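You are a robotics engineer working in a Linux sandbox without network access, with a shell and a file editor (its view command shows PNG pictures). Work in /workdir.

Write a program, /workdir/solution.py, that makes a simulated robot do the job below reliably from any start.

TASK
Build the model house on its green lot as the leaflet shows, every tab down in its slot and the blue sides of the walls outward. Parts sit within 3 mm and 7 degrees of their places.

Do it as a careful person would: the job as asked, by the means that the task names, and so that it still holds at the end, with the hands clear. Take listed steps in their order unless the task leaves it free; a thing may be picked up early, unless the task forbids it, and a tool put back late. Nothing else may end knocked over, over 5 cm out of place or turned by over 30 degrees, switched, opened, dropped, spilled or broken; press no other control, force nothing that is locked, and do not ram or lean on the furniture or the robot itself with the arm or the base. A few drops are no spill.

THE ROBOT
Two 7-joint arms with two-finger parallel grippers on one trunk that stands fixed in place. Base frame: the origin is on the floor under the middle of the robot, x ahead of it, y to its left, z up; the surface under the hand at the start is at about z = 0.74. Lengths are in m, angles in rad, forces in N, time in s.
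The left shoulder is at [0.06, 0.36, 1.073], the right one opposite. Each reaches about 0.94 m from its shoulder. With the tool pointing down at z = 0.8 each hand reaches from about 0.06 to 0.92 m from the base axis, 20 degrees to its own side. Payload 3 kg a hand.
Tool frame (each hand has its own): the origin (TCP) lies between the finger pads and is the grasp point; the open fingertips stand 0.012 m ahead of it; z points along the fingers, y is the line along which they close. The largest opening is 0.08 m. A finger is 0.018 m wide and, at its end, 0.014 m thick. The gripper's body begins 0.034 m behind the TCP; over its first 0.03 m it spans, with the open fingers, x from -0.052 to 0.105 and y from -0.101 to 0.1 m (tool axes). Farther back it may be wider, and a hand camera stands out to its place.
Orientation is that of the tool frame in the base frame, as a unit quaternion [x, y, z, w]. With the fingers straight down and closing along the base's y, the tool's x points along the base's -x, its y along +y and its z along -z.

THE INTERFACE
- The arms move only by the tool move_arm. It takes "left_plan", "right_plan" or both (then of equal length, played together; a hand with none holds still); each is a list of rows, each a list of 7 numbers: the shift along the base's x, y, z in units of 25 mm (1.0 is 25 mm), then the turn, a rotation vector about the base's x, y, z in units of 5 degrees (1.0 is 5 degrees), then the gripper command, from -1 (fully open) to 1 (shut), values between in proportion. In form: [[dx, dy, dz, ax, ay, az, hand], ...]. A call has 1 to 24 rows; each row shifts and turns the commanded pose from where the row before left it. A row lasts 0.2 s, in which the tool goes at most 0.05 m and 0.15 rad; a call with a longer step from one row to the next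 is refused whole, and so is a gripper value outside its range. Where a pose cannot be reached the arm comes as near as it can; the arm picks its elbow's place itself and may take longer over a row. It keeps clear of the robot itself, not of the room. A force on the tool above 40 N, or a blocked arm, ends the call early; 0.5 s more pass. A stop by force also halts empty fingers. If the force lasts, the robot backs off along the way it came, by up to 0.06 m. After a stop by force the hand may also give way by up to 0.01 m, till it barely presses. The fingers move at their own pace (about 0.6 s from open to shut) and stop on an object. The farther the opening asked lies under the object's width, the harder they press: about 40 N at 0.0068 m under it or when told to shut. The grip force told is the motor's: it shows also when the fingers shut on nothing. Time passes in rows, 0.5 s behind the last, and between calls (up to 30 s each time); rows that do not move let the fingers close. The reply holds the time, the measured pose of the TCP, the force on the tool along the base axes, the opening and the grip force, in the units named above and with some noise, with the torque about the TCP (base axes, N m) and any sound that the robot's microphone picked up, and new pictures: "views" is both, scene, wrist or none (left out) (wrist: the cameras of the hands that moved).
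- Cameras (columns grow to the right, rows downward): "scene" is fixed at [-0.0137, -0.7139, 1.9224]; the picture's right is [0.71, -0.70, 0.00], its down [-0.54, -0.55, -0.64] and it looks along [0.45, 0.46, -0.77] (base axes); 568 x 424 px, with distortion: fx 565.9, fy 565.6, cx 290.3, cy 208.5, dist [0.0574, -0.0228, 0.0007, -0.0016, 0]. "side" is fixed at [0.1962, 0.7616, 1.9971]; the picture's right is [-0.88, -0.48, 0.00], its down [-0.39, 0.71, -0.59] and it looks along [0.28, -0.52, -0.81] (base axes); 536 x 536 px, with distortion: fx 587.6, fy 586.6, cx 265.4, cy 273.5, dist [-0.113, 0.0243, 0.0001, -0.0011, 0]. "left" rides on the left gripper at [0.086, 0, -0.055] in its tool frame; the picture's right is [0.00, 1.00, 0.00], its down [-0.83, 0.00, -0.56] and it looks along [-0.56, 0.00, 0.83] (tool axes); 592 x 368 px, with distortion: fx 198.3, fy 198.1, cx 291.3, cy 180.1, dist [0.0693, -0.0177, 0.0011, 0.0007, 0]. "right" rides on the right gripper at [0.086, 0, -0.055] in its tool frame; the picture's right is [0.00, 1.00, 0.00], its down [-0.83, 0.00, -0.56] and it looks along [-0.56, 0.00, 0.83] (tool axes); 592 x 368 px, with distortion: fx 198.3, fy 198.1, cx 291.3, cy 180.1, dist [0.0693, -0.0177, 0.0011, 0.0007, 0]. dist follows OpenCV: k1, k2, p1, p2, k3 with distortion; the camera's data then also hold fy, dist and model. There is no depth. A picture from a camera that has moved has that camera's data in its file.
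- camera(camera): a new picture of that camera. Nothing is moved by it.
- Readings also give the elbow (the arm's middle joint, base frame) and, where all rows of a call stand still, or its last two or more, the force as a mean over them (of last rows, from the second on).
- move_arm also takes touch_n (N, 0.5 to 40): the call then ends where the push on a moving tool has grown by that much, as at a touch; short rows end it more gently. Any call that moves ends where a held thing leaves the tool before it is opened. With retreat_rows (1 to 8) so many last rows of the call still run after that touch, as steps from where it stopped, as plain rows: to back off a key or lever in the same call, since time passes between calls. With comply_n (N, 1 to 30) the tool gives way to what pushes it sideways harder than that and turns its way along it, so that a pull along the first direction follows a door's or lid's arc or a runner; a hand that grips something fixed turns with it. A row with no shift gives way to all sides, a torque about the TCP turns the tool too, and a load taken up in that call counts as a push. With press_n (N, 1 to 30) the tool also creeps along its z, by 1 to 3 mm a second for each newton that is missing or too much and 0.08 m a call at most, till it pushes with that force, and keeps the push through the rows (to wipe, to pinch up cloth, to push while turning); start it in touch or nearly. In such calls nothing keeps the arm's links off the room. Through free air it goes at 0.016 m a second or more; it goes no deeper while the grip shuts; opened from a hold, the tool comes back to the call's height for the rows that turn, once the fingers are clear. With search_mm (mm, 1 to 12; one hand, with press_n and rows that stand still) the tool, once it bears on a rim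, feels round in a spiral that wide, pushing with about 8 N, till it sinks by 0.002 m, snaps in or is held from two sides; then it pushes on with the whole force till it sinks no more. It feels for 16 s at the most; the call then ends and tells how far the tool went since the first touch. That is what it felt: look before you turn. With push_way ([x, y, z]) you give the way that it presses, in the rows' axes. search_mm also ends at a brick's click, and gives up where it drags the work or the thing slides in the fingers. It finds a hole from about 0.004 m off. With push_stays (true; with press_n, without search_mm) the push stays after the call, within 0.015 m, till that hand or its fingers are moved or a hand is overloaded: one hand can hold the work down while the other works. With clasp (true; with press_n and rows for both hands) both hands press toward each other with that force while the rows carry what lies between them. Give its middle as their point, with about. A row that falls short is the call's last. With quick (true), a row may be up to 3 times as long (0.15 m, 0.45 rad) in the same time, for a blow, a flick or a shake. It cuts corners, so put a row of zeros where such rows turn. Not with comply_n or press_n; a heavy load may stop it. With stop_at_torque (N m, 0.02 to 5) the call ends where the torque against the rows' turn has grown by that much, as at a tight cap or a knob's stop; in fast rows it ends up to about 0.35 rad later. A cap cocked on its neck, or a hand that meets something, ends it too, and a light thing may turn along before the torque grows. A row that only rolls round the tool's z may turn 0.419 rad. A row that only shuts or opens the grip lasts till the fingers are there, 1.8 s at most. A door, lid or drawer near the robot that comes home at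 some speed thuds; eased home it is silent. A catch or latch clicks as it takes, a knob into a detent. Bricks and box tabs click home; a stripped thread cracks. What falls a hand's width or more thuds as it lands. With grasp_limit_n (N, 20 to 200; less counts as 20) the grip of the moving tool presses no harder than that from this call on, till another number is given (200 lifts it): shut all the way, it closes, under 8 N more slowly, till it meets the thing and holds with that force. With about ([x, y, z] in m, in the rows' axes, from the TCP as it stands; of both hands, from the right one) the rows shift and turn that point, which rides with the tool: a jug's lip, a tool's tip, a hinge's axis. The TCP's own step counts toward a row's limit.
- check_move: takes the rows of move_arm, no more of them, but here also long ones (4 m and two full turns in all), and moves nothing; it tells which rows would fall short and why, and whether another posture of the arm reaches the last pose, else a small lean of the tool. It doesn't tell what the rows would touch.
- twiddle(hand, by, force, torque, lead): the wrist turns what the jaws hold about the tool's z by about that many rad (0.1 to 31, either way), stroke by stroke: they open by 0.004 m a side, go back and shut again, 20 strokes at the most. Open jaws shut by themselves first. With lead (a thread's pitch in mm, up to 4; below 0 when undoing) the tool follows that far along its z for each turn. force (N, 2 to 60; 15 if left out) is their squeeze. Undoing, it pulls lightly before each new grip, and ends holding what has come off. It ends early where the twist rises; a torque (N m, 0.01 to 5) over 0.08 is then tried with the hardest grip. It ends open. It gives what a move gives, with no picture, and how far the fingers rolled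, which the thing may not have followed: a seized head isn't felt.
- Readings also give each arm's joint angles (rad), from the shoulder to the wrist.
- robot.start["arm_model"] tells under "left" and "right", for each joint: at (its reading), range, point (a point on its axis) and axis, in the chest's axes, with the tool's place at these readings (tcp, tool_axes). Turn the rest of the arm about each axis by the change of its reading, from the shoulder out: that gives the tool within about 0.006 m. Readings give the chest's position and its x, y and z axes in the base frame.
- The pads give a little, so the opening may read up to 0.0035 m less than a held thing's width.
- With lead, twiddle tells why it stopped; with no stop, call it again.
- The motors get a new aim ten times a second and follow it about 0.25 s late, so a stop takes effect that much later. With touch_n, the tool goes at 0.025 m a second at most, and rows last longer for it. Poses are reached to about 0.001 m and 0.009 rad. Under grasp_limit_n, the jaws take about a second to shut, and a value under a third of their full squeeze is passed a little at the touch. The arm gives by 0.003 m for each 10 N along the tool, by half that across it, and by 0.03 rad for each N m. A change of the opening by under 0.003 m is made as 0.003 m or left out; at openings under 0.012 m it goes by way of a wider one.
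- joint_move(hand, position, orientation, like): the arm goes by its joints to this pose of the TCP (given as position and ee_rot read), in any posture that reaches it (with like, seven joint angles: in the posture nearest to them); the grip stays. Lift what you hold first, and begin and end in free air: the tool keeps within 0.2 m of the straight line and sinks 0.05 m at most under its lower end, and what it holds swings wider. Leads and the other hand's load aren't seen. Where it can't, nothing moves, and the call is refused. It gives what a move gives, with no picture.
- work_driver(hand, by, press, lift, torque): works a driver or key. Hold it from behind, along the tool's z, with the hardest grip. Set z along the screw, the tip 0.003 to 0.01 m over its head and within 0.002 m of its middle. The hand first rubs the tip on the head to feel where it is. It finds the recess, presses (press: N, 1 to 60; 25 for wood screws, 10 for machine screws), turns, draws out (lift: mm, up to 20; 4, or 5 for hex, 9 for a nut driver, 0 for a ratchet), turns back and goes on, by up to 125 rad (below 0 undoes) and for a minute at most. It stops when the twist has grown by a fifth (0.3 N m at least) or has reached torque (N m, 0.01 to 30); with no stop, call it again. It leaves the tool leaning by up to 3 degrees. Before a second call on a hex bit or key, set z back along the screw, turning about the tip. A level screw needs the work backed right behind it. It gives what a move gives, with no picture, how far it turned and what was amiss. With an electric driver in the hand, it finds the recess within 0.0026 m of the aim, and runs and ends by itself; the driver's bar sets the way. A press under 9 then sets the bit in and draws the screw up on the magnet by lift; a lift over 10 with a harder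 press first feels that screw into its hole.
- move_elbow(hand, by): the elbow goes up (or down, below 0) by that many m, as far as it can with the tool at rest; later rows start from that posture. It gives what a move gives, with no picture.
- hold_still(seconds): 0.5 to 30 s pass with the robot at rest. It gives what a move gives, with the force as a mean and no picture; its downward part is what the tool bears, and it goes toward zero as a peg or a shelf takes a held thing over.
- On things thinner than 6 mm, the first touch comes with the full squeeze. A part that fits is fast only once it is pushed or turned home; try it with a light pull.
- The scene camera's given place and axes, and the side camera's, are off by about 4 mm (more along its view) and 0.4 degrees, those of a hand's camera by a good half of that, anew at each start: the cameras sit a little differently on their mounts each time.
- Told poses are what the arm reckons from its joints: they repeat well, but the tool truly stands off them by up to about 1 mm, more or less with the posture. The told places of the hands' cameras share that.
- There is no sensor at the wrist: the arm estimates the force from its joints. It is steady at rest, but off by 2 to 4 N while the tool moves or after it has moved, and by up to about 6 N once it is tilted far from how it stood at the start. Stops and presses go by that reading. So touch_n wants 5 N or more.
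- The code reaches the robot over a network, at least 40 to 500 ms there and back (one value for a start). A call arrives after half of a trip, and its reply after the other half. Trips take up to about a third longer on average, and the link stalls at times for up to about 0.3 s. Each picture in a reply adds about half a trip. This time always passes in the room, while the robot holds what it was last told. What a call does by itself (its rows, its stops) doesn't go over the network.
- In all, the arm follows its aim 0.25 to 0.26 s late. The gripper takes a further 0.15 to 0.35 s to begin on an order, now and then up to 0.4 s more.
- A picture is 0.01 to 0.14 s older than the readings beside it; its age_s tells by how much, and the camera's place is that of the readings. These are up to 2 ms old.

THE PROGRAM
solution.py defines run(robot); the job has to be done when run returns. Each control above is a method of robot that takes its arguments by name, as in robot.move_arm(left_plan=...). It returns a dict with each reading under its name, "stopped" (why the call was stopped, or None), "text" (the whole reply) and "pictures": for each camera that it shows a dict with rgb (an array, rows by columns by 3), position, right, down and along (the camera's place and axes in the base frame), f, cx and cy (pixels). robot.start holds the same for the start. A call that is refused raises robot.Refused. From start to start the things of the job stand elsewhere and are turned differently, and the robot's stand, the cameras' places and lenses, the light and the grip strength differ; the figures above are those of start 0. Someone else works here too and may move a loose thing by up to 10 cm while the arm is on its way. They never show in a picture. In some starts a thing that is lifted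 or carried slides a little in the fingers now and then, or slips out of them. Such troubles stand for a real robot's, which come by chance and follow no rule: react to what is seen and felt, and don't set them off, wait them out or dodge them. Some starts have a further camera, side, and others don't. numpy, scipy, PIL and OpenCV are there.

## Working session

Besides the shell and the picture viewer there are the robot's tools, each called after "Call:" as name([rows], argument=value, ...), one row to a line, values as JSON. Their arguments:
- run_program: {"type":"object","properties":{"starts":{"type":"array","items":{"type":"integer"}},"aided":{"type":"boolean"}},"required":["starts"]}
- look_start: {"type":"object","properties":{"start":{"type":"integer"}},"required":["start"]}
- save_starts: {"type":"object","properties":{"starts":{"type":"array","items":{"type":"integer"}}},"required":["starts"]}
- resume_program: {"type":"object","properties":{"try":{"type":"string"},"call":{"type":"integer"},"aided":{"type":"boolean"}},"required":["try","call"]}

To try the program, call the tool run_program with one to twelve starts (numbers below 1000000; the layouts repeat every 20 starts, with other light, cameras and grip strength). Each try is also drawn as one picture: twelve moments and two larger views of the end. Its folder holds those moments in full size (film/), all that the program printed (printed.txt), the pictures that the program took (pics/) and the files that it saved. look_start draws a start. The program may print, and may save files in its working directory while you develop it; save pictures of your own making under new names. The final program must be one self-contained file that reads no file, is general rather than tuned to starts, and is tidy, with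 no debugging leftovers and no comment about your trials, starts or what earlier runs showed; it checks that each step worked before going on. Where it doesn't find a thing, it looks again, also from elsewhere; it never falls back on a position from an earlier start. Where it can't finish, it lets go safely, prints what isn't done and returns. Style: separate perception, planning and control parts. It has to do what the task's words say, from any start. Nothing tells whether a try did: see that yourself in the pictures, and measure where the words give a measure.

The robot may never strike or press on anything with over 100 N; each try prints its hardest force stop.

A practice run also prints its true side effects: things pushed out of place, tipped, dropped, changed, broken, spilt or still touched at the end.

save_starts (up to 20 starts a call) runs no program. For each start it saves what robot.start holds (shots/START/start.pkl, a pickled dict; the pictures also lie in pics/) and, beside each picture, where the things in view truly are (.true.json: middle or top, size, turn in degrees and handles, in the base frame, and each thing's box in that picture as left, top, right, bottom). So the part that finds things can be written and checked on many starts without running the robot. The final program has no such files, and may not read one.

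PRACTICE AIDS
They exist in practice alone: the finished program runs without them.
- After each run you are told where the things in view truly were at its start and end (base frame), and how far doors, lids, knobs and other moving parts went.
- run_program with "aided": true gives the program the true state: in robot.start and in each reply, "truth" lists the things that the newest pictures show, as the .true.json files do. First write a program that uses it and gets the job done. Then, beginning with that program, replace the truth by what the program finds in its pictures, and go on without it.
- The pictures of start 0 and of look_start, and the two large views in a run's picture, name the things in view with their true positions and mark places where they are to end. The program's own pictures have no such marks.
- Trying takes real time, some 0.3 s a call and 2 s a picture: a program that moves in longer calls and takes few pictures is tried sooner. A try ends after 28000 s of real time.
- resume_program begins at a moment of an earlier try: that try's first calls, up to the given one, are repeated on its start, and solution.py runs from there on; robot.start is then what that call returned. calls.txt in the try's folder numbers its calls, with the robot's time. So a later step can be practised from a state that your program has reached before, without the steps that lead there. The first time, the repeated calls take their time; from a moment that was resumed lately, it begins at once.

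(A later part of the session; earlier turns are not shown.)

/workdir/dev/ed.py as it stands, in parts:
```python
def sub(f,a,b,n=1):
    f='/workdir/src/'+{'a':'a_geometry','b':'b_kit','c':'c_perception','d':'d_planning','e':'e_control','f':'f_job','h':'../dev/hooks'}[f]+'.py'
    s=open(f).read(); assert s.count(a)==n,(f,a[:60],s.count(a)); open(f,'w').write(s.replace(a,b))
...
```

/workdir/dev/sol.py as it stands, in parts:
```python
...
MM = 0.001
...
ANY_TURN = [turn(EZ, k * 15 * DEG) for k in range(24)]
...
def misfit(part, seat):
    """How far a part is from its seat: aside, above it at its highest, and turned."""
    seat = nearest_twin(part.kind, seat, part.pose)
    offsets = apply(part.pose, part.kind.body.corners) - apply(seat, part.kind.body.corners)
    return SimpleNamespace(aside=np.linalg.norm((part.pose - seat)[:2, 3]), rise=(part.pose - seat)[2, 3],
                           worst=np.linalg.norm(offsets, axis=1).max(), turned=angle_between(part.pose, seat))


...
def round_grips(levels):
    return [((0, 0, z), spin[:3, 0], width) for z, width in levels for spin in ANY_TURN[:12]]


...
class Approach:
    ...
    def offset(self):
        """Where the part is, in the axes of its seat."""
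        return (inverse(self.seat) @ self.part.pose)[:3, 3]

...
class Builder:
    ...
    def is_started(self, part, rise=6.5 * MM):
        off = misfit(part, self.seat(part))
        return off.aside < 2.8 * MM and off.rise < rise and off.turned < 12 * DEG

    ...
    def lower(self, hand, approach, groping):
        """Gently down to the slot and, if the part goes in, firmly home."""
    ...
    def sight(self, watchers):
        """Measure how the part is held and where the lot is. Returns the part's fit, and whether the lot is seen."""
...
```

```bash
cd /workdir && cat dev/ed.py dev/build.sh && cat src/b_kit*
```

```text
def sub(f,a,b,n=1):
    f='/workdir/src/'+{'a':'a_geometry','b':'b_kit','c':'c_perception','d':'d_planning','e':'e_control','f':'f_job','h':'../dev/hooks'}[f]+'.py'
    s=open(f).read(); assert s.count(a)==n,(f,a[:60],s.count(a)); open(f,'w').write(s.replace(a,b))
def span(f,a,z,b):
    """replace from the start of a up to (not including) z"""
    f='/workdir/src/'+{'a':'a_geometry','b':'b_kit','c':'c_perception','d':'d_planning','e':'e_control','f':'f_job','h':'../dev/hooks'}[f]+'.py'
    s=open(f).read(); assert s.count(a)==1,(f,a,s.count(a)); i=s.index(a); j=s.index(z,i+1) if z else len(s); open(f,'w').write(s[:i]+b+s[j:])
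#!/bin/bash
cd /workdir; cat src/[a-z]_*.py > dev/sol.py
[ "$1" = "final" ] && cp dev/sol.py solution.py
[ "$1" = "dev" ] && cat dev/sol.py dev/hooks.py > solution.py
exit 0


# =============================================================================================
# The kit: shapes, colours, grips and places
# =============================================================================================

(ANYTHING, TABLE, WHITE, BLUE, GLASS, RED, WOOD, FLOOR, LAWN, SOIL, SLOT, SLATE, PINK, LEAF, BARK,
 PAPER, BRICK) = range(17)

HALF_TURN = [np.eye(4), turn(EZ, np.pi)]
ANY_TURN = [turn(EZ, k * 15 * DEG) for k in range(24)]
TAB_DEPTH = 8 * MM
LEANS = [turn(EX, lean * DEG) @ shift(0, 0, 3.5 * MM) for lean in (7, 10)]


class Polygon:
    """A flat convex patch of paint; its points run anticlockwise round its normal."""

    def __init__(self, points, normal, paint):
        spokes = points - points.mean(0)
        order = np.argsort(np.arctan2(spokes @ np.cross(normal, spokes[0]), spokes @ spokes[0]))
        self.points, self.normal, self.paint = points[order], np.asarray(normal, float), paint

    def covers(self, points):
        inward = np.cross(self.normal, np.roll(self.points, -1, 0) - self.points)
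        inside = (points @ inward.T >= (inward * self.points).sum(1)).all(1)
        return inside & (np.abs((points - self.points[0]) @ self.normal) < 1e-6)


def decal(paint, normal, corners):
    return Polygon(np.unique(np.array(corners, float), axis=0) * MM, normal, paint)


def marking(paint, x, y, length, width):
    return decal(paint, EZ, box((x - length / 2, x + length / 2), (y - width / 2, y + width / 2), 0))


def hole(x, y):
    return decal(SLOT, EZ, np.array(lathe([(4.1, 0)], 12)) + (x, y, 0))


class Kind:
    """One kind of thing, in its own frame: the origin is on the plane it sits on, tabs point down.

    twins:  the turns after which it looks and fits the same
    grips:  (point, closing axis, width) in millimetres
    berths: (kind's name, pose) of the slots it offers to other things
    entry:  the height over its seat from which its neighbours and its slot guide it
    leans:  poses short of its seat in which it may be let go, where the hand has no room otherwise
    """

    def __init__(self, name, solids, decals=(), twins=(np.eye(4),), grips=(), berths=(), entry=TAB_DEPTH,
                 leans=(), spacing=5 * MM):
        self.name, self.twins, self.grips, self.berths = name, np.array(twins), grips, berths
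        self.entry, self.leans, self.is_round = entry, leans, len(twins) > 2
        self.body = Body(solids, spacing)
        self.faces = [Polygon(s.points[ring], s.planes[k, :3], s.paints[k])
                      for s in solids for k, ring in enumerate(s.faces)]
        self.decals = list(decals)

    @cached_property
    def outline(self):
        """Samples along every visible edge: point, direction, both faces' normals, paint, length."""
        rows = []
        spacing = np.clip(self.body.radius / 25, 2 * MM, 6 * MM)

        def add(a, b, normal, beyond, paint, rounded):
            for point in along_line(a, b, spacing):
                length = np.linalg.norm(b - a) / max(1, round(np.linalg.norm(b - a) / spacing))
                rows.append(np.r_[point, unit(b - a), normal, beyond, paint, length, rounded])

        for solid in self.body.solids:
            for k, ring in enumerate(solid.faces):
                for a, b in zip(ring, np.roll(ring, -1)):
                    other = sum(solid.sides[min(a, b), max(a, b)]) - k
                    add(solid.points[a], solid.points[b], solid.planes[k, :3], solid.planes[other, :3],
                        solid.paints[k], solid.rounded)
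        rows = np.array(rows)
        past_edge = rows[:, :3] + 0.3 * MM * np.cross(rows[:, 3:6], rows[:, 6:9]) - 0.05 * MM * rows[:, 6:9]
        past_other = rows[:, :3] - 0.3 * MM * np.cross(rows[:, 3:6], rows[:, 9:12]) - 0.05 * MM * rows[:, 9:12]
        exposed = (self.body.distance(past_edge) > 0) & ((self.body.distance(past_other) > 0) | (rows[:, 14] > 0))
        rows = list(rows[exposed])
        for patch in self.decals:
            for a, b in zip(patch.points, np.roll(patch.points, -1, 0)):
                add(a, b, patch.normal, -patch.normal, patch.paint, False)
        rows = np.array(rows)
        return SimpleNamespace(point=rows[:, :3], tangent=rows[:, 3:6], normal=rows[:, 6:9], beyond=rows[:, 9:12],
                               paint=rows[:, 12].astype(int), length=rows[:, 13], rounded=rows[:, 14] > 0)

    @cached_property
    def skin(self):
        """Samples spread evenly over the surface, in random order, and from where each is seen."""
        count, rng = 1500, np.random.default_rng(0)
        fans = [(face, k) for face in self.faces for k in range(1, len(face.points) - 1)]
        triangles = np.array([face.points[[0, k, k + 1]] for face, k in fans])
        areas = np.cumsum(np.linalg.norm(np.cross(*np.moveaxis(triangles[:, 1:] - triangles[:, :1], 1, 0)), axis=1)) / 2
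        steps = rng.permutation(count) + 0.5
        chosen = np.searchsorted(areas, steps / count * areas[-1])
        reach, side = np.sqrt(steps * 0.7548777 % 1), steps * 0.5698403 % 1
        weights = np.c_[1 - reach, reach * side, reach * (1 - side)]
        points = np.einsum('nk,nkd->nd', weights, triangles[chosen])
        normals = np.array([face.normal for face, _ in fans])[chosen]
        paints = np.array([face.paint for face, _ in fans])[chosen]
        for patch in self.decals:
            paints[patch.covers(points)] = patch.paint
        bare = self.body.distance(points + 0.1 * MM * normals) > 0
        points, normals = points[bare], normals[bare]
        seen = np.array([(normals @ way < 0.05) | ~self.body.hides(points + 0.3 * MM * normals, 10 * way)
                         for way in SIGHT_LINES])
        return SimpleNamespace(point=points.astype(np.float32), normal=normals.astype(np.float32),
                               paint=paints[bare], seen=seen, area=areas[-1] * bare.mean())

    @cached_property
    def rests(self):
        """Orientations in which it can lie on a level surface, upright first."""
        hull = Solid(self.body.corners / MM)
        weight = self.skin.point.mean(0)
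        downs = [-EZ]
        for plane, ring in zip(hull.planes, hull.faces):
            foot = weight - (weight @ plane[:3] + plane[3]) * plane[:3]
            face = Polygon(hull.points[ring], plane[:3], None)
            alike = self.twins[:, :3, :3] @ plane[:3] @ np.array(downs).T
            if face.covers(foot[None])[0] and alike.max() < np.cos(9 * DEG):
                downs.append(plane[:3])
        return [bring(down, -EZ) for down in downs]


class Thing:
    """A thing of some kind; its pose is None while its whereabouts are not known."""

    def __init__(self, kind, at=None):
        self.kind, self.pose = kind, at

    @property
    def middle(self):
        return apply(self.pose, self.kind.body.middle)


SIGHT_LINES = sphere_points(80)


def nearest_twin(kind, seat, at):
    """Of the poses that are as good as this seat, the one nearest to a given pose."""
    if kind.is_round:
        return pose(bring(at[:3, 2], seat[:3, 2])[:3, :3] @ at[:3, :3], seat[:3, 3])
    return min(seat @ kind.twins, key=lambda twin: angle_between(twin, at))


def misfit(part, seat):
    """How far a part is from its seat: aside, above it at its highest, and turned."""
    seat = nearest_twin(part.kind, seat, part.pose)
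    offsets = apply(part.pose, part.kind.body.corners) - apply(seat, part.kind.body.corners)
    return SimpleNamespace(aside=np.linalg.norm((part.pose - seat)[:2, 3]), rise=(part.pose - seat)[2, 3],
                           worst=np.linalg.norm(offsets, axis=1).max(), turned=angle_between(part.pose, seat))


def place(x, y, yaw=0, z=0):
    return flat_pose(x * MM, y * MM, z * MM, yaw * DEG)


def tab(x, length, width):
    spans = [((x - length / 2 + inset, x + length / 2 - inset), width / 2 - inset, z)
             for inset, z in ((0, (-6.8, 0)), (1, (-8, -8)))]
    return Solid(box(*spans[0]) + box(*spans[1]), WOOD)


def siding(normal):
    return BLUE if normal[1] < -0.9 else WHITE


def window(x, width, z=(22, 44)):
    return decal(GLASS, -EY, box((x - width / 2, x + width / 2), (-3, -3), z))


def doorway(x):
    return [decal(WOOD, side * EY, box((x - 8, x + 8), (3 * side, 3 * side), (0, 38))) for side in (-1, 1)]


def wall_grips(xs, half_length, height, tabs, thickness=6):
    """Across the faces near every rim, and from the top edge to the bottom edge."""
    ends = [(side * (half_length - 7), height / 2) for side in (-1, 1)]
    faces = [((x, 0, z), EY, thickness) for x, z in [(x, z) for x in xs for z in (height - 6, 5)] + ends]
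    bottoms = [-8 if any(abs(x - middle) < length / 2 + 7 for middle, length in tabs) else 0 for x in xs]
    return faces + [((x, 0, (height + low) / 2), EZ, height - low) for x, low in zip(xs, bottoms)]


def round_grips(levels):
    return [((0, 0, z), spin[:3, 0], width) for z, width in levels for spin in ANY_TURN[:12]]


def tree(name, crown, paint, levels):
    stem = [Solid(lathe(profile, 12), paint, rounded=True) for profile, paint in (
        ([(2.5, -8), (4, -6), (4, 0)], WOOD), ([(8, 0), (8, 1), (4, 6)], BARK), ([(4, 6), (4, crown[0][1] + 1)], BARK))]
    return Kind(name, stem + [Solid(lathe(crown), paint, rounded=True)], twins=ANY_TURN,
                grips=round_grips(levels))


def outer_wall(name, tabs, decals):
    return Kind(name, [Solid(box(83.5, 3, (0, 55)), siding)] + [tab(x, length, 6) for x, length in tabs],
                decals, grips=wall_grips((0, -15, 15, -35, 35, -55, 55, -72, 72), 83.5, 55, tabs))


def roof_solids():
    def plate(x, near, far):
        return Solid([(a, y, 82 - 0.49 * abs(y) + up) for a in x for y in (near, far) for up in (0, 3.5)], SLATE)

    plates = [plate(x, side * near, side * 67) for side in (-1, 1) for x, near in (((-100, 90), 0), ((90, 100), 13))]
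    ribs = [Solid([(x + side, y, z) for side in (-1.5, 1.5) for y, z in ((-30, 67.5), (30, 67.5), (0, 82.2))], WOOD)
            for x in (-81, 81)]
    return plates + ribs + [Solid(box(45, 7, (82, 98)), SLATE)]


HALL = Kind(
    'hall wall',
    [Solid(box(83.4, 3, (0, 25.5)), WHITE), tab(0, 100, 6)]
    + [Solid(box(x, 3, (25.5, 52)), WHITE) for x in ((-83.4, -35.6), 28.4, (35.6, 83.4))],
    doorway(0), HALF_TURN, wall_grips((0, -15, 15, -55, 55, -72, 72), 83.4, 52, [(0, 100)]))
CROSS = Kind(
    'cross wall',
    [Solid(box(48.4, 3, (26, 52)), WHITE), tab(-27, 22, 6), tab(27, 22, 6)]
    + [Solid(box(x, 3, (0, 26)), WHITE) for x in ((-48.4, -3.6), (3.6, 48.4))],
    doorway(-27) + doorway(27), HALF_TURN, wall_grips((-19, 19, -28, 28, -38, 38), 48.4, 52, [(-27, 22), (27, 22)]),
    entry=26.5 * MM)
WINDOW_WALL = outer_wall('window wall', [(0, 120)], [window(x, 22) for x in (-55.5, 0, 55.5)])
DOOR_WALL = outer_wall('door wall', [(-45, 50), (45, 50)],
                       [window(-68.5, 14), window(35.5, 56, (16, 44)),
                        decal(RED, -EY, box((-43, -27), (-3, -3), (0, 39)))])
GABLE = Kind(
    'gable', [Solid(slab([(-55, 0), (55, 0), (55, 55), (0, 82), (-55, 55)], 3), siding), tab(0, 80, 6)],
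    [window(-33, 18), window(33, 18)],
    grips=[((x, 0, z), EY, 6) for x in (0, -14, 14, -30, 30, -46, 46) for z in (75 - 0.49 * abs(x), 5)]
    + [((x, 0, 28), EY, 6) for x in (-48, 48)] + [((x, 0, 31), EZ, 62) for x in (-50, 50)])
FENCE = Kind(
    'fence',
    [Solid(box(50, 2.5, z), WHITE) for z in ((0, 4), (14, 18))] + [tab(0, 80, 5)]
    + [Solid(box((x - 1.7, x + 1.7), 2.5, (4, 24)), WHITE) for x in np.linspace(-48.3, 48.3, 15)],
    twins=HALF_TURN, grips=wall_grips((0, -14, 14, -28, 28, -41, 41), 50, 24, [(0, 80)], 5), leans=LEANS)
CHIMNEY = Kind(
    'chimney', [Solid(box(9, 12, (0, 104)), BRICK), tab(0, 12, 18)], twins=HALF_TURN,
    grips=[((0, 0, z), axis, width) for z in (96, 84, 68, 50, 30, 12) for axis, width in ((EX, 18), (EY, 24))])
PORCH = Kind(
    'porch',
    [Solid(box(20, 11, (0, 4)), WHITE), Solid(box(21, 11, (39, 45)), WHITE), tab(0, 28, 12)]
    + [Solid(box(x, 10, (4, 39)), WHITE) for x in ((-19, -15), (15, 19))],
    twins=HALF_TURN,
    grips=[((0, y, 41), EX, 42) for y in (0, -5, 5)] + [((0, 0, 21), EX, 38), ((0, 0, 3), EX, 40), ((0, 0, 18.5), EZ, 53)]
    + [((x, 0, z), EY, 22) for x in (0, -13, 13) for z in (41, 3)])
SIGN = Kind(
    'sign',
    [Solid(box(17, 7, (0, 3)), BARK), tab(0, 28, 8), Solid(box((-14.5, -9), 2.5, (3, 48.7)), WHITE),
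     Solid(box((-9, 22.2), 2.5, (39, 44)), WHITE), Solid(box((-6, 22.2), 1.5, (18.4, 39)), RED)],
    grips=[((3.85, 0, z), EX, 37) for z in (38, 28)] + [((x, 0, 39), EY, 5) for x in (-4, 12)]
    + [((-12, 0, z), EY, 5) for z in (24, 44.5)]
    + [((0, 0, 1), EX, 34), ((0, 0, 1), EY, 14), ((4, 0, 18), EZ, 52)], leans=LEANS)
CHERRY = tree('cherry tree', [(9.2, 18), (16.5, 22.4), (21, 32.3), (21, 42.4), (15.8, 53.9), (5, 60.2)], PINK,
              [(38, 42)])
CYPRESS = tree('cypress', [(8.3, 12), (13.1, 22), (13.1, 50), (9.5, 70), (1.8, 88)], LEAF,
               [(44, 26), (36, 26), (26, 26), (54, 26), (62, 25), (70, 21)])
ROOF = Kind(
    'roof', roof_solids(),
    grips=[((x, 0, 93), EY, 14) for x in (0, -18, 18, -34, 34)]
    + [((x, side * y, 83.75 - 0.49 * y), unit([0, side * 0.49, 1]), 3.2)
       for x, y in ((0, 60), (-55, 60), (55, 60), (-92, 45), (92, 45)) for side in (-1, 1)]
    + [((x, 0, 72), EX, 3) for x in (-81, 81)], entry=29 * MM)

# The leaflet's steps in order: the part, its place on the lot, and the side (x, y in the lot's
# frame) from which it is brought in so that it does not graze its neighbours on the way down.
LEAFLET_STEPS = [
    (HALL, place(-10, 30), (0, 0)),
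    (CROSS, place(-42, 30, 90), (0, 0)),
    (CROSS, place(22, 30, 90), (0, 0)),
    (WINDOW_WALL, place(-10, 82, 180), (0, 1)),
    (DOOR_WALL, place(-10, -22), (0, -1)),
    (GABLE, place(-97, 30, -90), (-1, 0)),
    (GABLE, place(77, 30, 90), (1, 0)),
    (PORCH, place(-45, -38), (0, -1)),
    (CHIMNEY, place(90.5, 30), (1, 0)),
    (ROOF, place(-10, 30, z=1.5), (0, 0)),
    (CHERRY, place(120, -60), (0, 0)),
    (CYPRESS, place(-128, 70), (-0.6, 0)),
    (CYPRESS, place(-128, 22), (-0.6, 0)),
    (SIGN, place(-114, -72), (0, 0)),
    (FENCE, place(30, -90), (0, 0)),
]

LOT_HEIGHT = 21.4 * MM
LOT = Kind(
    'lot', [Solid(box(150, 105, (-8, 0)), LAWN), Solid(box(152, 107, (-21.4, -8)), SOIL)],
    [marking(FLOOR, -10, 30, 180, 110), marking(WHITE, -45, -76.75, 24, 56.5)]
    + [marking(SLOT, *slot) for slot in (
        (-10, 30, 100, 6), (-42, 57, 6, 22), (22, 57, 6, 22), (-42, 3, 6, 22), (22, 3, 6, 22), (-10, 82, 120, 6),
        (-55, -22, 50, 6), (35, -22, 50, 6), (-97, 30, 6, 80), (77, 30, 6, 80), (90.5, 30, 12, 18),
        (-45, -38, 28, 12), (-114, -72, 28, 8), (30, -90, 80, 5))]
    + [hole(-128, 70), hole(-128, 22), hole(120, -60)],
    berths=[(kind.name, at) for kind, at, _ in LEAFLET_STEPS])

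RACK_ORDER = [HALL, CROSS, CROSS, WINDOW_WALL, DOOR_WALL, GABLE, GABLE, FENCE]
RACK_SLOTS = [place(0, (k - 3.5) * 34) for k in range(len(RACK_ORDER))]
RACK = Kind('rack', [Solid(box(89, 138, (-16, 0)), WOOD)], twins=HALF_TURN,
            berths=[(kind.name, slot) for kind in dict.fromkeys(RACK_ORDER) for slot in RACK_SLOTS])
STRIP = Kind('strip', [Solid(box(150, 30, (-16, 0)), WOOD)],
             [marking(SLOT, -72, 0, 12, 28), marking(SLOT, 134, 11, 8, 28), hole(-16, 0), hole(32, 0), hole(86, 0)],
             berths=[('chimney', place(-125, 0)), ('porch', place(-72, 0, 90))]
             + [(name, place(x, 0)) for name in ('cherry tree', 'cypress') for x in (-16, 32, 86)])
STAND = Kind('leaflet', [Solid(slab([(-150, 0), (-150, 4), (0, 263), (150, 4), (150, 0)], 210), PAPER)],
             twins=HALF_TURN, spacing=15 * MM)
SHEET_FOOT = Kind('foot of the leaflet', [Solid(slab([(-150, 4), (-149, 4), (-105, 82), (-104, 82)], 210), PAPER)])

# The robot's own shape. The hand is in the tool frame; a finger's frame is on its pad; the wrist's
# z is the sixth joint's axis; a limb's z runs from its far joint back to its near one.
PALM = Kind('hand', [Solid(corners, ANYTHING) for corners in (
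    box(17, 101, (-100, -34)), box(17, 60, (-34, -34)) + box(32, 45, (-105, -85)), box((-52, -17), 16, (-80, -45)),
    box((76, 110), 15, (-84, -50)), slab([(30, -100), (30, -84), (80, -64), (80, -84)], 15),
    lathe([(46, -260), (46, -105)], 10), lathe([(88, -156), (88, -112)], 10))], spacing=8 * MM)
FINGER = Kind('finger', [Solid(corners, ANYTHING) for corners in (
    box(9, (0, 14), (-6, 12)), box(9, (0, 14), (-6, -6)) + box(10.5, (10, 26), (-22, -22)),
    box(10.5, (10, 26), (-34, -22)))], spacing=4 * MM)
WRIST = Kind('wrist', [Solid(lathe([(40, -110), (60, -55), (60, 55), (40, 110)], 10), ANYTHING)], spacing=20 * MM)
LIMB = Kind('limb', [Solid(lathe([(55, 0), (68, 120), (68, 400), (40, 450)], 10), ANYTHING)], spacing=20 * MM)

CAMERA_ON_TOOL = shift(0.086, 0, -0.055) @ turn(EY, -34.27 * DEG) @ turn(EZ, 90 * DEG)


def fingers(tool, opening):
    return [Thing(FINGER, tool @ side @ shift(0, opening / 2, 0)) for side in HALF_TURN]
```

```bash
cd /workdir && cat src/e_control.py && grep -n "def fit_in_hand" -A32 src/c_perception.py && grep -n "grips" src/d_planning.py
```

```text
# =============================================================================================
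# Control
# =============================================================================================

# Strides and swings per row of 0.2 s.
TRAVEL, CARRY, CAREFUL, GUARDED, CREEP = (0.045, 0.14), (0.022, 0.1), (0.008, 0.05), (0.0025, 0.02), (0.001, 0.01)
TOUCH = 7.0
ROWS_PER_CALL = 24


class Dropped(Setback):
    def __init__(self, part):
        super().__init__('the %s slipped out of the fingers' % part.kind.name)
        self.part = part


class Lost(Setback):
    def __init__(self, thing):
        super().__init__('the %s is not seen where it was' % thing.kind.name)
        self.thing = thing


def paced(start, legs):
    """One pose per row along legs of (poses, pace); the tool comes to rest at the end of each."""
    rows = []
    for poses, (stride, swing) in legs:
        path = [rows[-1] if rows else start, *poses]
        spans = [max(distance_between(a, b) / stride, angle_between(a, b) / swing, 1e-9) for a, b in zip(path, path[1:])]
        marks = np.r_[0, np.cumsum(spans)]
        for mark in np.linspace(0, marks[-1], int(np.ceil(marks[-1])) + 1)[1:]:
            k = min(np.searchsorted(marks, mark), len(spans))
            rows.append(nudge(path[k - 1], difference(path[k], path[k - 1]) * (mark - marks[k - 1]) / spans[k - 1]))
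        rows.append(path[-1])
    return rows


class Hand:
    """One arm and its gripper: moves them, and keeps track of what they hold."""

    def __init__(self, rig, name):
        self.rig, self.name, self.arm, self.eye = rig, name, Arm(name, rig.robot.start), Eye()
        self.opening, self.tries = WIDEST, 0
        self.aim = self.part = self.grasp = self.part_width = self.held_width = None

    def read(self, what):
        return np.array(self.rig.reading['%s_%s' % (self.name, what)])

    @property
    def tool(self):
        return pose(Rotation.from_quat(self.read('ee_rot')).as_matrix(), self.read('position'))

    @property
    def origin(self):
        """The pose from which the next rows count: the last aim, and a share of the error made in reaching it."""
        if self.aim is None or not self.is_at(self.aim, 6 * MM, 3 * DEG):
            return self.tool
        return nudge(self.aim, 0.4 * difference(self.tool, self.aim))

    @property
    def width(self):
        return float(self.read('gripper_width'))

    @property
    def shape(self):
        return self.arm.shape(self.tool, self.width, self.read('joint angles'))

    @property
    def slouch(self):
        """How far the elbow has strayed from the top of its circle."""
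        return np.linalg.norm(self.read('elbow') - self.arm.links(self.tool[:3, 3], self.tool[:3, 2]).elbow)

    def is_at(self, goal, distance, angle):
        return distance_between(self.tool, goal) < distance and angle_between(self.tool, goal) < angle

    def rows(self, poses):
        """The rows that lead from the first of these poses through the others."""
        steps = [difference(b, a) / np.repeat([25 * MM, 5 * DEG], 3) for a, b in zip(poses, poses[1:])]
        return [[*step.tolist(), 1 - float(self.opening) / 0.04] for step in steps]

    def track_load(self):
        """Carry the held part's pose along, and notice when it is gone."""
        if self.part:
            self.part.pose = self.tool @ inverse(self.grasp)
            slipped = '(%s hand): the held thing left' % self.name in (self.rig.reading['stopped'] or '')
            if slipped or self.width < 0.45 * self.held_width:
                part, self.part = self.part, None
                raise Dropped(part)

    def follow(self, legs, pace):
        """Go through free air, and check that the hand got there."""
        if not legs:
            return
        goal = legs[-1][-1]
        stopped = self.rig.play({self: paced(self.origin, [(leg, pace) for leg in legs])})
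        if not stopped and not self.is_at(goal, 3 * MM, 2 * DEG) and self.is_at(goal, 12 * MM, 5 * DEG):
            self.aim = None
            stopped = self.rig.play({self: paced(self.tool, [([goal], CAREFUL)])})
        if stopped or not self.is_at(goal, 5 * MM, 3 * DEG):
            self.arm.balk(goal)
            raise Setback('the %s hand did not get where it was sent' % self.name)

    def feel(self, *stages, touch=TOUCH):
        """Go to each (pose, pace) in turn, stopping at a touch. Returns whether something was touched."""
        return bool(self.rig.play({self: paced(self.origin, [([goal], pace) for goal, pace in stages])}, touch_n=touch))

    def ease(self):
        """Stop pushing against whatever holds the tool back."""
        if self.aim is not None and not self.is_at(self.aim, 1.2 * MM, 2 * DEG):
            self.rig.play({self: [self.tool] * 2})

    def grope(self, way, force, breadth):
        """Push along a way while feeling round for the hole."""
        self.rig.play({self: [self.origin] * 2}, press_n=force, search_mm=breadth / MM, push_way=way.tolist())
        self.aim = None

    def raise_elbow(self):
        if self.slouch > 0.07:
            self.rig.call('move_elbow', hand=self.name, by=0.2)

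    def unwind(self):
        """Take up the plain posture again, if the joints have wandered from it; the hand must be in free air."""
        tool = self.tool
        plain = self.arm.plain_posture(tool)
        if self.slouch > 0.07 or abs(self.read('joint angles')[0] - plain[0]) > 0.9:
            self.rig.call('joint_move', hand=self.name, position=tool[:3, 3].tolist(),
                          orientation=Rotation.from_matrix(tool[:3, :3]).as_quat().tolist(), like=plain.tolist())

    def set_opening(self, opening):
        if abs(opening - self.opening) > 2 * MM:
            self.opening = opening
            self.rig.play({self: [self.origin]})

    def take(self, part, grasp, width):
        """Close on a part, and check by the opening that it is between the fingers."""
        self.set_opening(0)
        if not max(width - 5 * MM, 1 * MM) < self.width < width + 4 * MM:
            raise Setback('the fingers did not close on the ' + part.kind.name)
        self.part, self.grasp, self.part_width, self.held_width, self.tries = part, grasp, width, self.width, 0

    def let_go(self, opening):
        """Open, and draw back along the fingers."""
        self.part = None
        self.set_opening(opening)
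        self.rig.play({self: paced(self.origin, [([backed(self.tool, 12 * MM)], (0.005, 0.05)),
                                                 ([backed(self.tool, BACK_OFF)], CARRY)])})


class Rig:
    """The robot: its two hands and its latest readings."""

    def __init__(self, robot):
        self.robot, self.reading = robot, robot.start
        self.hands = [Hand(self, name) for name in ('left', 'right')]

    def other(self, hand):
        return self.hands[hand is self.hands[0]]

    def holder(self, part):
        return next((hand for hand in self.hands if hand.part is part), None)

    def hand_of(self, arm):
        return next(hand for hand in self.hands if hand.arm is arm)

    def call(self, control, **arguments):
        try:
            self.reading = getattr(self.robot, control)(**arguments)
        except self.robot.Refused as refusal:
            raise Setback(refusal) from None
        for hand in self.hands:
            hand.track_load()

    def play(self, paths, **guards):
        """Play one pose per row for each hand given. Returns why the robot stopped early, or None."""
        count = max(map(len, paths.values()))
        paths = {hand: [hand.origin, *path, *path[-1:] * (count - len(path))] for hand, path in paths.items()}
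        for hand in paths:
            hand.aim = None
        for first in range(0, count, ROWS_PER_CALL):
            pieces = {hand: path[first:first + ROWS_PER_CALL + 1] for hand, path in paths.items()}
            if not all(hand.is_at(piece[0], 12 * MM, 5 * DEG) for hand, piece in pieces.items()):
                return 'fell short'
            self.call('move_arm', **{hand.name + '_plan': hand.rows(piece) for hand, piece in pieces.items()}, **guards)
            if self.reading['stopped']:
                return self.reading['stopped']
        for hand, path in paths.items():
            hand.aim = path[-1]
        return None

    def move_both(self, goals):
        """Both empty hands at once, on straight lines high above the table."""
        if self.play({hand: paced(hand.origin, [(hand.arm.sweep(hand.tool, goal), TRAVEL)])
                      for hand, goal in zip(self.hands, goals)}):
            raise Setback('the hands were stopped on their way')

    def picture(self, hand, world):
        picture = self.robot.camera(camera=hand.name)['pictures'][hand.name]
        robot_parts = fingers(hand.tool, hand.width) + self.other(hand).shape
        return View(hand.eye, picture, robot_parts, world.known(), world.table)
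747:    def fit_in_hand(self, part, tool, views):
748-        """Fit a held part, which can only have slid and turned between the pads or, if round, rolled. Returns the fit."""
749-        kind, rng, downhill = part.kind, np.random.default_rng(0), unit(tool[2, 1] * tool[:3, 1] - EZ)
750-        for view in views:
751-            view.expect(self.known(part), aloft=True)
752-        slid = np.array([tool @ shift(x * MM, 0, z * MM) @ turn(EY, angle * DEG) @ inverse(tool) @ part.pose
753-                         for x, z, angle in rng.normal(size=(900, 3)) * rng.choice([[2, 2, 2], [5, 5, 6], [8, 8, 25]], 900)])
754-        rolled = [shift(tool[:3, 3]) @ turn((part.pose @ spin)[:3, 0], angle * DEG) @ shift(-tool[:3, 3]) @ part.pose
755-                  for angle in (8, 20) for spin in ANY_TURN[::4] if kind.is_round]
756-        guesses = [*(shift(sag * MM * downhill) @ part.pose for sag in (0, 3, 6, 9)), *rolled,
757-                   *distinct(kind, slid, colour_scores(kind, slid, views, 500)[0], 3, 3 * MM)]
758-        at, fit = self.best_fit(kind, guesses, lambda _: held_freedom(kind, tool), views, 0.3)
759-        if misfit(part, at).worst > 6 * MM:
760-            at, fit = self.best_fit(kind, [at], lambda _: held_freedom(kind, tool), views, 0)
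761-        if fit.good or fit.plausible and misfit(part, at).worst < 4 * MM:
762-            part.pose = at
763-        return fit
764-
765-    def fit_in_slot(self, part, seat, views):
766-        """Fit a part that should stand in its slot, where it can only sit high or rock. Returns the fit."""
767-        for view in views:
768-            view.expect(self.known(part))
769-        guesses = [seat @ shift(0, 0, rise * MM) @ turn(EY, rock * DEG)
770-                   for rise, rock in ((0, 0), (3, 0), (6, 0), (3, 3), (3, -3))]
771-        part.pose = self.best_fit(part.kind, guesses, slot_freedom, views, 0.15)[0]
772-        return self.fit_with_lot(part, slot_freedom(part.pose), views)[0]
773-
774-    def fit_with_lot(self, part, freedom, views):
775-        """Fit a part and the lot together, in the frame of the first view. Returns how well each fits."""
776-        lot = Thing(LOT, self.lot.pose)
777-        for view in views:
778-            view.expect(self.known(self.lot, part))
779-            view.slack = np.eye(4)
228:    for point, axis, width in kind.grips:
```

```bash
cd /workdir && cat dev/hooks.py && sed -n '/^class Grasps/,/^class Destination/p' src/d_planning.py
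```

```text
# ---- development hooks ----
import os as _os, time as _time, pickle as _pickle, traceback as _tb, functools as _ft
np.set_printoptions(precision=1, suppress=True, linewidth=200)
_S = SimpleNamespace(log=None, depth=0, n=0, t=0.0, builder=None, truth=None, rec=None, npic=0)
def _log(*a):
    if _S.log: print('%4d %5.0f %4.0f %s%s' % (_S.n, _S.t, _time.process_time(), ' ' * _S.depth, ' '.join(map(str, a))), file=_S.log, flush=True)
def _mm(v): return np.round(np.asarray(v) * 1e3, 1)
def _six(d): return '%s %s' % (_mm(d[:3]), np.round(d[3:] / DEG, 1))
def _name(a):
    if isinstance(a, Thing): return a.kind.name
    if isinstance(a, Hand): return a.name
    if isinstance(a, float): return '%.3f' % a
    if isinstance(a, Exception): return repr(a)
    return ''
def _wrap(owner, name, after=None, before=None):
    f = getattr(owner, name) if not isinstance(owner, dict) else owner[name]
    @_ft.wraps(f)
    def g(*a, **k):
        pre = before(*a, **k) if before else None
        if not after: _log(name, *filter(None, map(_name, a)))
        _S.depth += 1
        try: r = f(*a, **k)
        finally: _S.depth -= 1
        if after:
            m = after(r, pre, *a, **k)
            if m: _log(name, m)
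        return r
    if isinstance(owner, dict): owner[name] = g
    else: setattr(owner, name, g)
_TN = {'hall wall': 'notched hall wall', 'gable': 'gable wall', 'lot': 'model lot'}
def _err(th):
    if not _S.truth or th.pose is None: return ''
    key = th.kind.name.split()[0]
    c = [t for t in _S.truth if key in t['name']]
    if not c: return ''
    t = min(c, key=lambda t: np.linalg.norm(th.middle - t['centre']))
    return 'ERR%s' % _mm(th.middle - t['centre'])
def _fit(f): return 'c%.1f e%.2f n%.0f %s' % (f.colour, f.edges, f.covered, 'ok' if f.good else 'BAD')
def _off(part):
    b = _S.builder
    if part not in b.steps or b.world.lot.pose is None: return ''
    s = nearest_twin(part.kind, b.seat(part), part.pose); d = difference(inverse(s) @ part.pose, np.eye(4))
    return 'seat ' + _six(d) if np.linalg.norm(d[:3]) < .1 else ''
def _tilt(T): return 'tilt%.0f' % (np.arccos(np.clip(-T[2, 2], -1, 1)) / DEG)
for _n in ('install', 'recover', 'press', 'set_aside', 'pick_up', 'hand_over', 'put_down', 'insert', 'withdraw', 'mend', 'lower'):
    if hasattr(Builder, _n): _wrap(Builder, _n)
for _n in ('survey', 'hunt', 'locate', 'sweep_table'): _wrap(Scout, _n)
_wrap(globals(), 'search', lambda r, p, kind, views, *a, **k: '%s v%d %s' % (kind.name, len(views), r and '%s at %s z%s %s' % (_fit(r[1]), _mm(r[0].middle).round(), np.round(r[0].pose[:3, 2] * 100), _err(r[0]))))
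_wrap(World, 'absent', lambda r, p, *a: r and str([t.kind.name for t in r]))
_wrap(World, 'calibrate', lambda r, p, w, views: ' | '.join(_six(difference(h.eye.mount, np.eye(4))) for h in _S.builder.rig.hands) + ' table %.1f %s' % (w.table.height * 1e3, _err(w.lot)))
_J = []
_wrap(globals(), 'judge', lambda r, p, *a: _J.__setitem__(slice(None), [r]))
_wrap(World, 'confirm', lambda r, p, w, part, *a: '%s %s %s %s' % (r, _fit(_J[0]), _six(difference(part.pose, p)), _err(part)), lambda w, part, *a: part.pose)
_wrap(World, 'fit_in_hand', lambda r, p, w, part, tool, *a, **k: '%s in tool %s %s' % (_fit(r), _six(difference(inverse(tool) @ part.pose, inverse(tool) @ p)), _err(part)), lambda w, part, *a, **k: part.pose)
_wrap(World, 'fit_with_lot', lambda r, p, w, part, f, views: 'part %s lot %s dlot %s %s slack %s' % (_fit(r[0]), _fit(r[1]), _six(difference(w.lot.pose, p)), _off(part), [_six(difference(v.slack, np.eye(4))) for v in views[1:]]), lambda w, *a: w.lot.pose)
_wrap(Transfer, 'pick', lambda r, p, t: r and '%s %s g%s o%.0f' % (r.arm.name, _tilt(t.part.pose @ r.grasp), _mm(r.grasp[:3, 3]), r.opening * 1e3) or 'NONE')
_wrap(Transfer, 'place', lambda r, p, t, arm, g, w: r and '%s %s k%d c%.1f' % (arm.name, _tilt(r.seat @ g), r.index, r.cost) or 'NONE')
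def _force(h): return np.array(h.rig.reading[h.name + '_force'])
_wrap(Hand, 'feel', lambda r, p, h, *st, **k: '%s %s left %s F%s w%.1f' % (h.name, 'TOUCH' if r else '-', _six(difference(h.tool, st[-1][0])), _force(h), h.width * 1e3))
_wrap(Hand, 'grope', lambda r, p, h, *a: '%s F%s %s' % (_six(difference(h.tool, p)), _force(h), h.rig.reading['stopped']), lambda h, *a: h.tool)
_wrap(Hand, 'take', lambda r, p, h, *a: 'w%.1f F%s' % (h.width * 1e3, _force(h)))
def _noroute(r, p, R):
    if r: return
    _S.noroute = getattr(_S, 'noroute', 0) + 1
    if _S.noroute < 4 and 'null' not in _S.log.name:
        _pickle.dump((R.arm.name, *R.ends, *R.openings, R.load and (R.load.kind.name, R.load.pose), [(t.kind.name, t.pose) for t in R.scene.things], R.scene.berths, R.scene.floor), open(_S.log.name + '.route%d' % _S.noroute, 'wb'))
    return R.arm.name + ' NONE'
_wrap(Router, 'plan', _noroute)
_wrap(Router, 'winding', lambda r, p, R, tries: tries and '%s %s' % (R.arm.name, r and len(sum(r, []))))
_wrap(Transfer, 'shove', lambda r, p, t: r and '%s %s tips %.0f' % (r.arm.name, _mm(r.stroke), r.tool[2, 3] * 1e3 - 12) or 'NONE')
_wrap(Scout, 'post_observer', lambda r, p, s, w, pts, *a: r and 'd(tool) %s' % _mm((pts.mean(0) - (r[0].tool @ CAMERA_ON_TOOL)[:3, 3]) @ w.tool[:3, :3]).round() or 'NONE')
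_wrap(Hand, 'raise_elbow', lambda r, p, h: p > .07 and '%s %.2f->%.2f' % (h.name, p, h.slouch), lambda h: h.slouch)
_wrap(Hand, 'unwind', lambda r, p, h: p[0] != _S.n and '%s %.2f->%.2f %s' % (h.name, p[1], h.slouch, h.read('joint angles')), lambda h: (_S.n, h.slouch))
_wrap(Builder, 'inspect', lambda r, p, b: str([t.kind.name for t in r]))
_wrap(Table, 'find_edges', lambda r, p, t, v: '%s %s' % (_mm(t.low), _mm(t.high)))
_wrap(Builder, '__init__', lambda r, p, b, *a: setattr(_S, 'builder', b))
class _Robot:
    def __init__(s, robot):
        s.robot, s.start, s.Refused = robot, robot.start, robot.Refused
        s.keep('start', {}, robot.start)
    def keep(s, name, k, r):
        if r.get('truth'):
            _S.truth = r['truth']
        if _S.rec:
            q = dict(r); q.pop('text', None) if r.get('truth') else None
            q['pictures'] = {n: dict(p, rgb=cv2.imencode('.png', p['rgb'], [cv2.IMWRITE_PNG_COMPRESSION, 1])[1]) for n, p in (r.get('pictures') or {}).items() if name != 'start'}
            _pickle.dump((name, k, q), _S.rec); _S.rec.flush()
    def __getattr__(s, name):
        def call(**k):
            r = getattr(s.robot, name)(**k); _S.n += 1; _S.t = r.get('t', _S.t)
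            s.keep(name, k, r)
            if r.get('stopped') and 'as much as was asked' not in r['stopped']: _log('STOPPED', r['stopped'][:150])
            for line in r.get('text', '').split('\n'):
                if 'sound' in line.lower() or 'heard' in line.lower(): _log('SOUND', line[:100])
            return r
        return call
_run, _print = run, print
def _say(*a, **k):
    if 'file' not in k: _log('SAY', *a)
    _print(*a, **k)
print = _say
def run(robot, replay=None):
    _S.log = replay or open('log.txt', 'w'); _S.rec = None if replay else open('rec.pkl', 'wb')
    try: _run(_Robot(robot))
    except Exception: _log(_tb.format_exc()); _print(_tb.format_exc()[-600:])
    _print('calls', _S.n, 'sim', round(_S.t), 'cpu', round(_time.process_time()))
class Grasps:
    """Ways to hold a part: tool poses in its frame, the widths held, and what speaks against each."""

    # Points on the gripper's leading surfaces; the last column tells which finger they ride with.
    PROBES = np.array(
        [(x, y, -34, 0) for x in (-17, 17) for y in range(-100, 101, 10)]
        + [(*corner, 0) for corner in box(17, 101, (-100, -100)) [::2] + box((-52, 110), 15, (-80, -48))]
        + [(x, side * y, z, side) for side in (-1, 1) for x in (-9, 9) for y, z in ((3, 12), (17, 12), (29, -22))],
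        np.float32)

    def __init__(self, poses, widths, costs):
        self.poses, self.widths, self.costs = np.array(poses), np.array(widths), np.array(costs)

    def unlike(self, failed):
        """The same grasps, with those marked down that are like the failed ones."""
        return Grasps(self.poses, self.widths, self.costs + sum(1.5 * likeness(self.poses, grasp, 12 * MM) for grasp in failed))

    def probes(self, tools, chosen):
        points = self.PROBES[:, :3] * np.float32(MM) + (
            self.widths[chosen, None] / 2 * self.PROBES[:, 3])[..., None].astype(np.float32) * EY.astype(np.float32)
        tools = tools.astype(np.float32)
        return points @ tools[:, :3, :3].transpose(0, 2, 1) + tools[:, None, :3, 3]


@lru_cache(None)
def grasps_of(kind):
    poses, widths, costs = [], [], []
    weight, angles = kind.skin.point.mean(0), np.arange(48)[:, None] * 7.5 * DEG
    for point, axis, width in kind.grips:
        point = np.array(point) * MM
        first = EY if abs(axis[2]) > 0.99 else unit(axis * axis[2] - EZ)
        along = np.cos(angles) * first + np.sin(angles) * np.cross(axis, first)
        lever = np.linalg.norm((point - weight) * (1, 1, 0.3))
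        for back in (0, 4 * MM, 8 * MM, 10.8 * MM):
            for tool in frames(axis, along, point - back * along):
                x, y, z = np.abs(apply(inverse(tool), kind.body.wire) - (0, 0, -70 * MM)).T
                if not ((x < 20 * MM) & (y < 103 * MM) & (z < 38 * MM)).any():
                    poses += [tool, tool @ HALF_TURN[1]]
                    widths += [width * MM] * 2
                    costs += [lever / 0.025 + 0.8 * (back / 0.01) ** 2] * 2
    return Grasps(poses, widths, costs)


@lru_cache(None)
def openings_of(kind, n):
    """The openings, widest first, with which the gripper gets on and off a part in its nth grasp."""
    grasp, width, itself = grasps_of(kind).poses[n], grasps_of(kind).widths[n], [Thing(kind, np.eye(4))]
    if Obstacles(fingers(grasp, width + 1.5 * MM)).room(itself, 1 * MM) < 0:
        return []
    return [opening for opening in np.clip([width + 16 * MM, width + 9 * MM], 14 * MM, WIDEST) if all(
        Obstacles(itself).room(gripper(backed(grasp, back), opening), 1 * MM) >= 0 for back in (0, 0.012, 0.028))]


class Destination:
```

```bash
cd /workdir && grep -n "^def judge" -A32 src/c_perception.py && grep -n "grope\|groping" src/*.py dev/*.py | grep -v "^dev/sol.py" && cat dev/par.sh
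```

```text
383:def judge(thing, views):
384-    """How well the thing at its pose explains the views, whose backdrops must leave it out."""
385-    (score,), (covered,) = colour_scores(thing.kind, thing.pose[None], views, None)
386-    length = found = 0
387-    for view in views:
388-        edges = match_edges(view, thing, view.backdrop.copy().draw([thing], view.camera), 2)
389-        if edges is not None:
390-            length += (edges.weight / edges.blur).sum()
391-            found += (edges.weight / edges.blur) @ (edges.sure * np.exp(-0.5 * (edges.miss / edges.blur) ** 2))
392-    colour, edges = score / max(covered, 1), found / max(length, 1)
393-    return SimpleNamespace(score=max(score + 0.5 * covered, 0) * edges ** 2, covered=covered, colour=colour,
394-                           edges=edges, plausible=edges > 0.35 and colour > 1.2,
395-                           good=edges > 0.57 and colour > (0.1 if edges > 0.72 else 0.5) and covered > 100)
396-
397-
398-class Relief:
399-    """The height of the known things over the table, seen from straight above."""
400-    CELL, ABOVE = 3 * MM, 60.0
401-
402-    def __init__(self, things, table):
403-        self.table, self.corner = table, np.array([0.1, 1.0])
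404-        camera = shift(self.corner, table.height + self.ABOVE) @ turn(EX, np.pi)
405-        canvas = Canvas((self.ABOVE / self.CELL, np.zeros(2)), np.zeros((670, 400), np.uint8),
406-                        np.full((670, 400), 1 / self.ABOVE))
407-        self.heights = camera[2, 3] - 1 / canvas.draw(things, camera).nearness
408-
409-    def at(self, points):
410-        cells = ((points[..., :2] - self.corner) * (1, -1) / self.CELL + 0.5).astype(int)
411-        return self.heights[np.clip(cells[..., 1], 0, 669), np.clip(cells[..., 0], 0, 399)]
412-
413-    def rest(self, kind, poses):
414-        """The poses lowered or raised until they touch."""
415-        points = kind.body.wire[::len(kind.body.wire) // 100 + 1] @ poses[:, :3, :3].transpose(0, 2, 1)
src/e_control.py:113:    def grope(self, way, force, breadth):
src/f_job.py:420:            self.lower(hand, approach, groping=attempt > 0)
src/f_job.py:447:    def lower(self, hand, approach, groping):
src/f_job.py:460:        if approach.offset[2] > TAB_DEPTH - 1.5 * MM and groping:
src/f_job.py:461:            hand.grope(-approach.seat[:3, 2], 10, 3 * MM)
dev/hooks.py:62:_wrap(Hand, 'grope', lambda r, p, h, *a: '%s F%s %s' % (_six(difference(h.tool, p)), _force(h), h.rig.reading['stopped']), lambda h, *a: h.tool)
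dev/sol_old.py:1943:    def grope(self, way, force, breadth):
dev/sol_old.py:2397:        for groping in (False, True, True):
dev/sol_old.py:2399:            self.lower(hand, approach, groping)
dev/sol_old.py:2421:    def lower(self, hand, approach, groping):
dev/sol_old.py:2437:        if 1.2 * MM < rise < entry + 3 * MM and (groping or rise < entry - 1.5 * MM):
dev/sol_old.py:2438:            hand.grope(-approach.seat[:3, 2], 10, 3 * MM)
dev/stats.py:13:        if w in('lower','press','hand_over','put_down','shove','grope','pick_up','insert','winding','hunt'): C[k][w]+=1
#!/bin/bash
# par.sh script args... : splits args over 2 procs
export OMP_NUM_THREADS=1 OPENBLAS_NUM_THREADS=1
s=$1; shift; a=("$@"); n=$(( (${#a[@]}+1)/2 ))
python $s ${a[@]:0:$n} > /tmp/a.txt 2>&1 & python $s ${a[@]:$n} > /tmp/b.txt 2>&1; wait; cat /tmp/a.txt /tmp/b.txt
```

```bash
cd /workdir/dev && python - <<'E'
from ed import *
sub('c','''        if fit.good or fit.plausible and misfit(part, at).worst < 4 * MM:
            part.pose = at
        return fit
''','''        as_believed = fit.plausible and misfit(part, at).worst < 4 * MM
        if fit.good or as_believed:
            part.pose = at
        fit.credible = fit.good or as_believed and fit.edges > 0.48
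        return fit
''')
sub('f','''            self.lower(hand, approach, groping=attempt > 0)
            felt_home, seen = approach.offset[2] < 1.5 * MM, self.sight(watchers)[0].good
            if (seen or felt_home and attempt > 0) and self.is_started(part, (6.3 if felt_home else 4.8) * MM):
''','''            self.lower(hand, approach, groping=attempt > 0 and not part.kind.is_round)
            felt_home, seen = approach.offset[2] < 1.5 * MM, self.sight(watchers)[0].credible
            rise = 6.3 * MM if felt_home or approach.leaning else 4.8 * MM
            if (seen or felt_home and attempt > 0) and self.is_started(part, rise):
''')
sub('b','''    grips:  (point, closing axis, width) in millimetres
''','''    grips:  (point, closing axis, width) in millimetres; a fourth entry marks down a poor grip
''')
sub('b','''def round_grips(levels):
    return [((0, 0, z), spin[:3, 0], width) for z, width in levels for spin in ANY_TURN[:12]]
''','''def round_grips(levels):
    return [((0, 0, z), spin[:3, 0], *hold) for z, *hold in levels for spin in ANY_TURN[:12]]
''')
sub('b','(62, 25), (70, 21)]','(62, 25, 0.3), (70, 21, 1)]')
sub('d','''    for point, axis, width in kind.grips:
''','''    for point, axis, width, *drawback in kind.grips:
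''')
sub('d','''                    costs += [lever / 0.025 + 0.8 * (back / 0.01) ** 2] * 2
''','''                    costs += [lever / 0.025 + 0.8 * (back / 0.01) ** 2 + sum(drawback)] * 2
''')
E
./build.sh dev; (timeout 570 ./par.sh fake.py 16:0.3:5 17:0.3:6 | tail -30)
```

```text
== 16:0.3:5
setback: the cross wall slipped out of the fingers
setback: the cross wall slipped out of the fingers
setback: the gable slipped out of the fingers
setback: the cypress or the lot has shifted
setback: the cypress or the lot has shifted
setback: the sign has to be taken anew
the house is built
calls 646 sim 1253 cpu 150
truly unseated []
== 17:0.3:6
setback: the window wall slipped out of the fingers
setback: the door wall slipped out of the fingers
setback: the cypress slipped out of the fingers
the house is built
calls 589 sim 1093 cpu 139
truly unseated []
```

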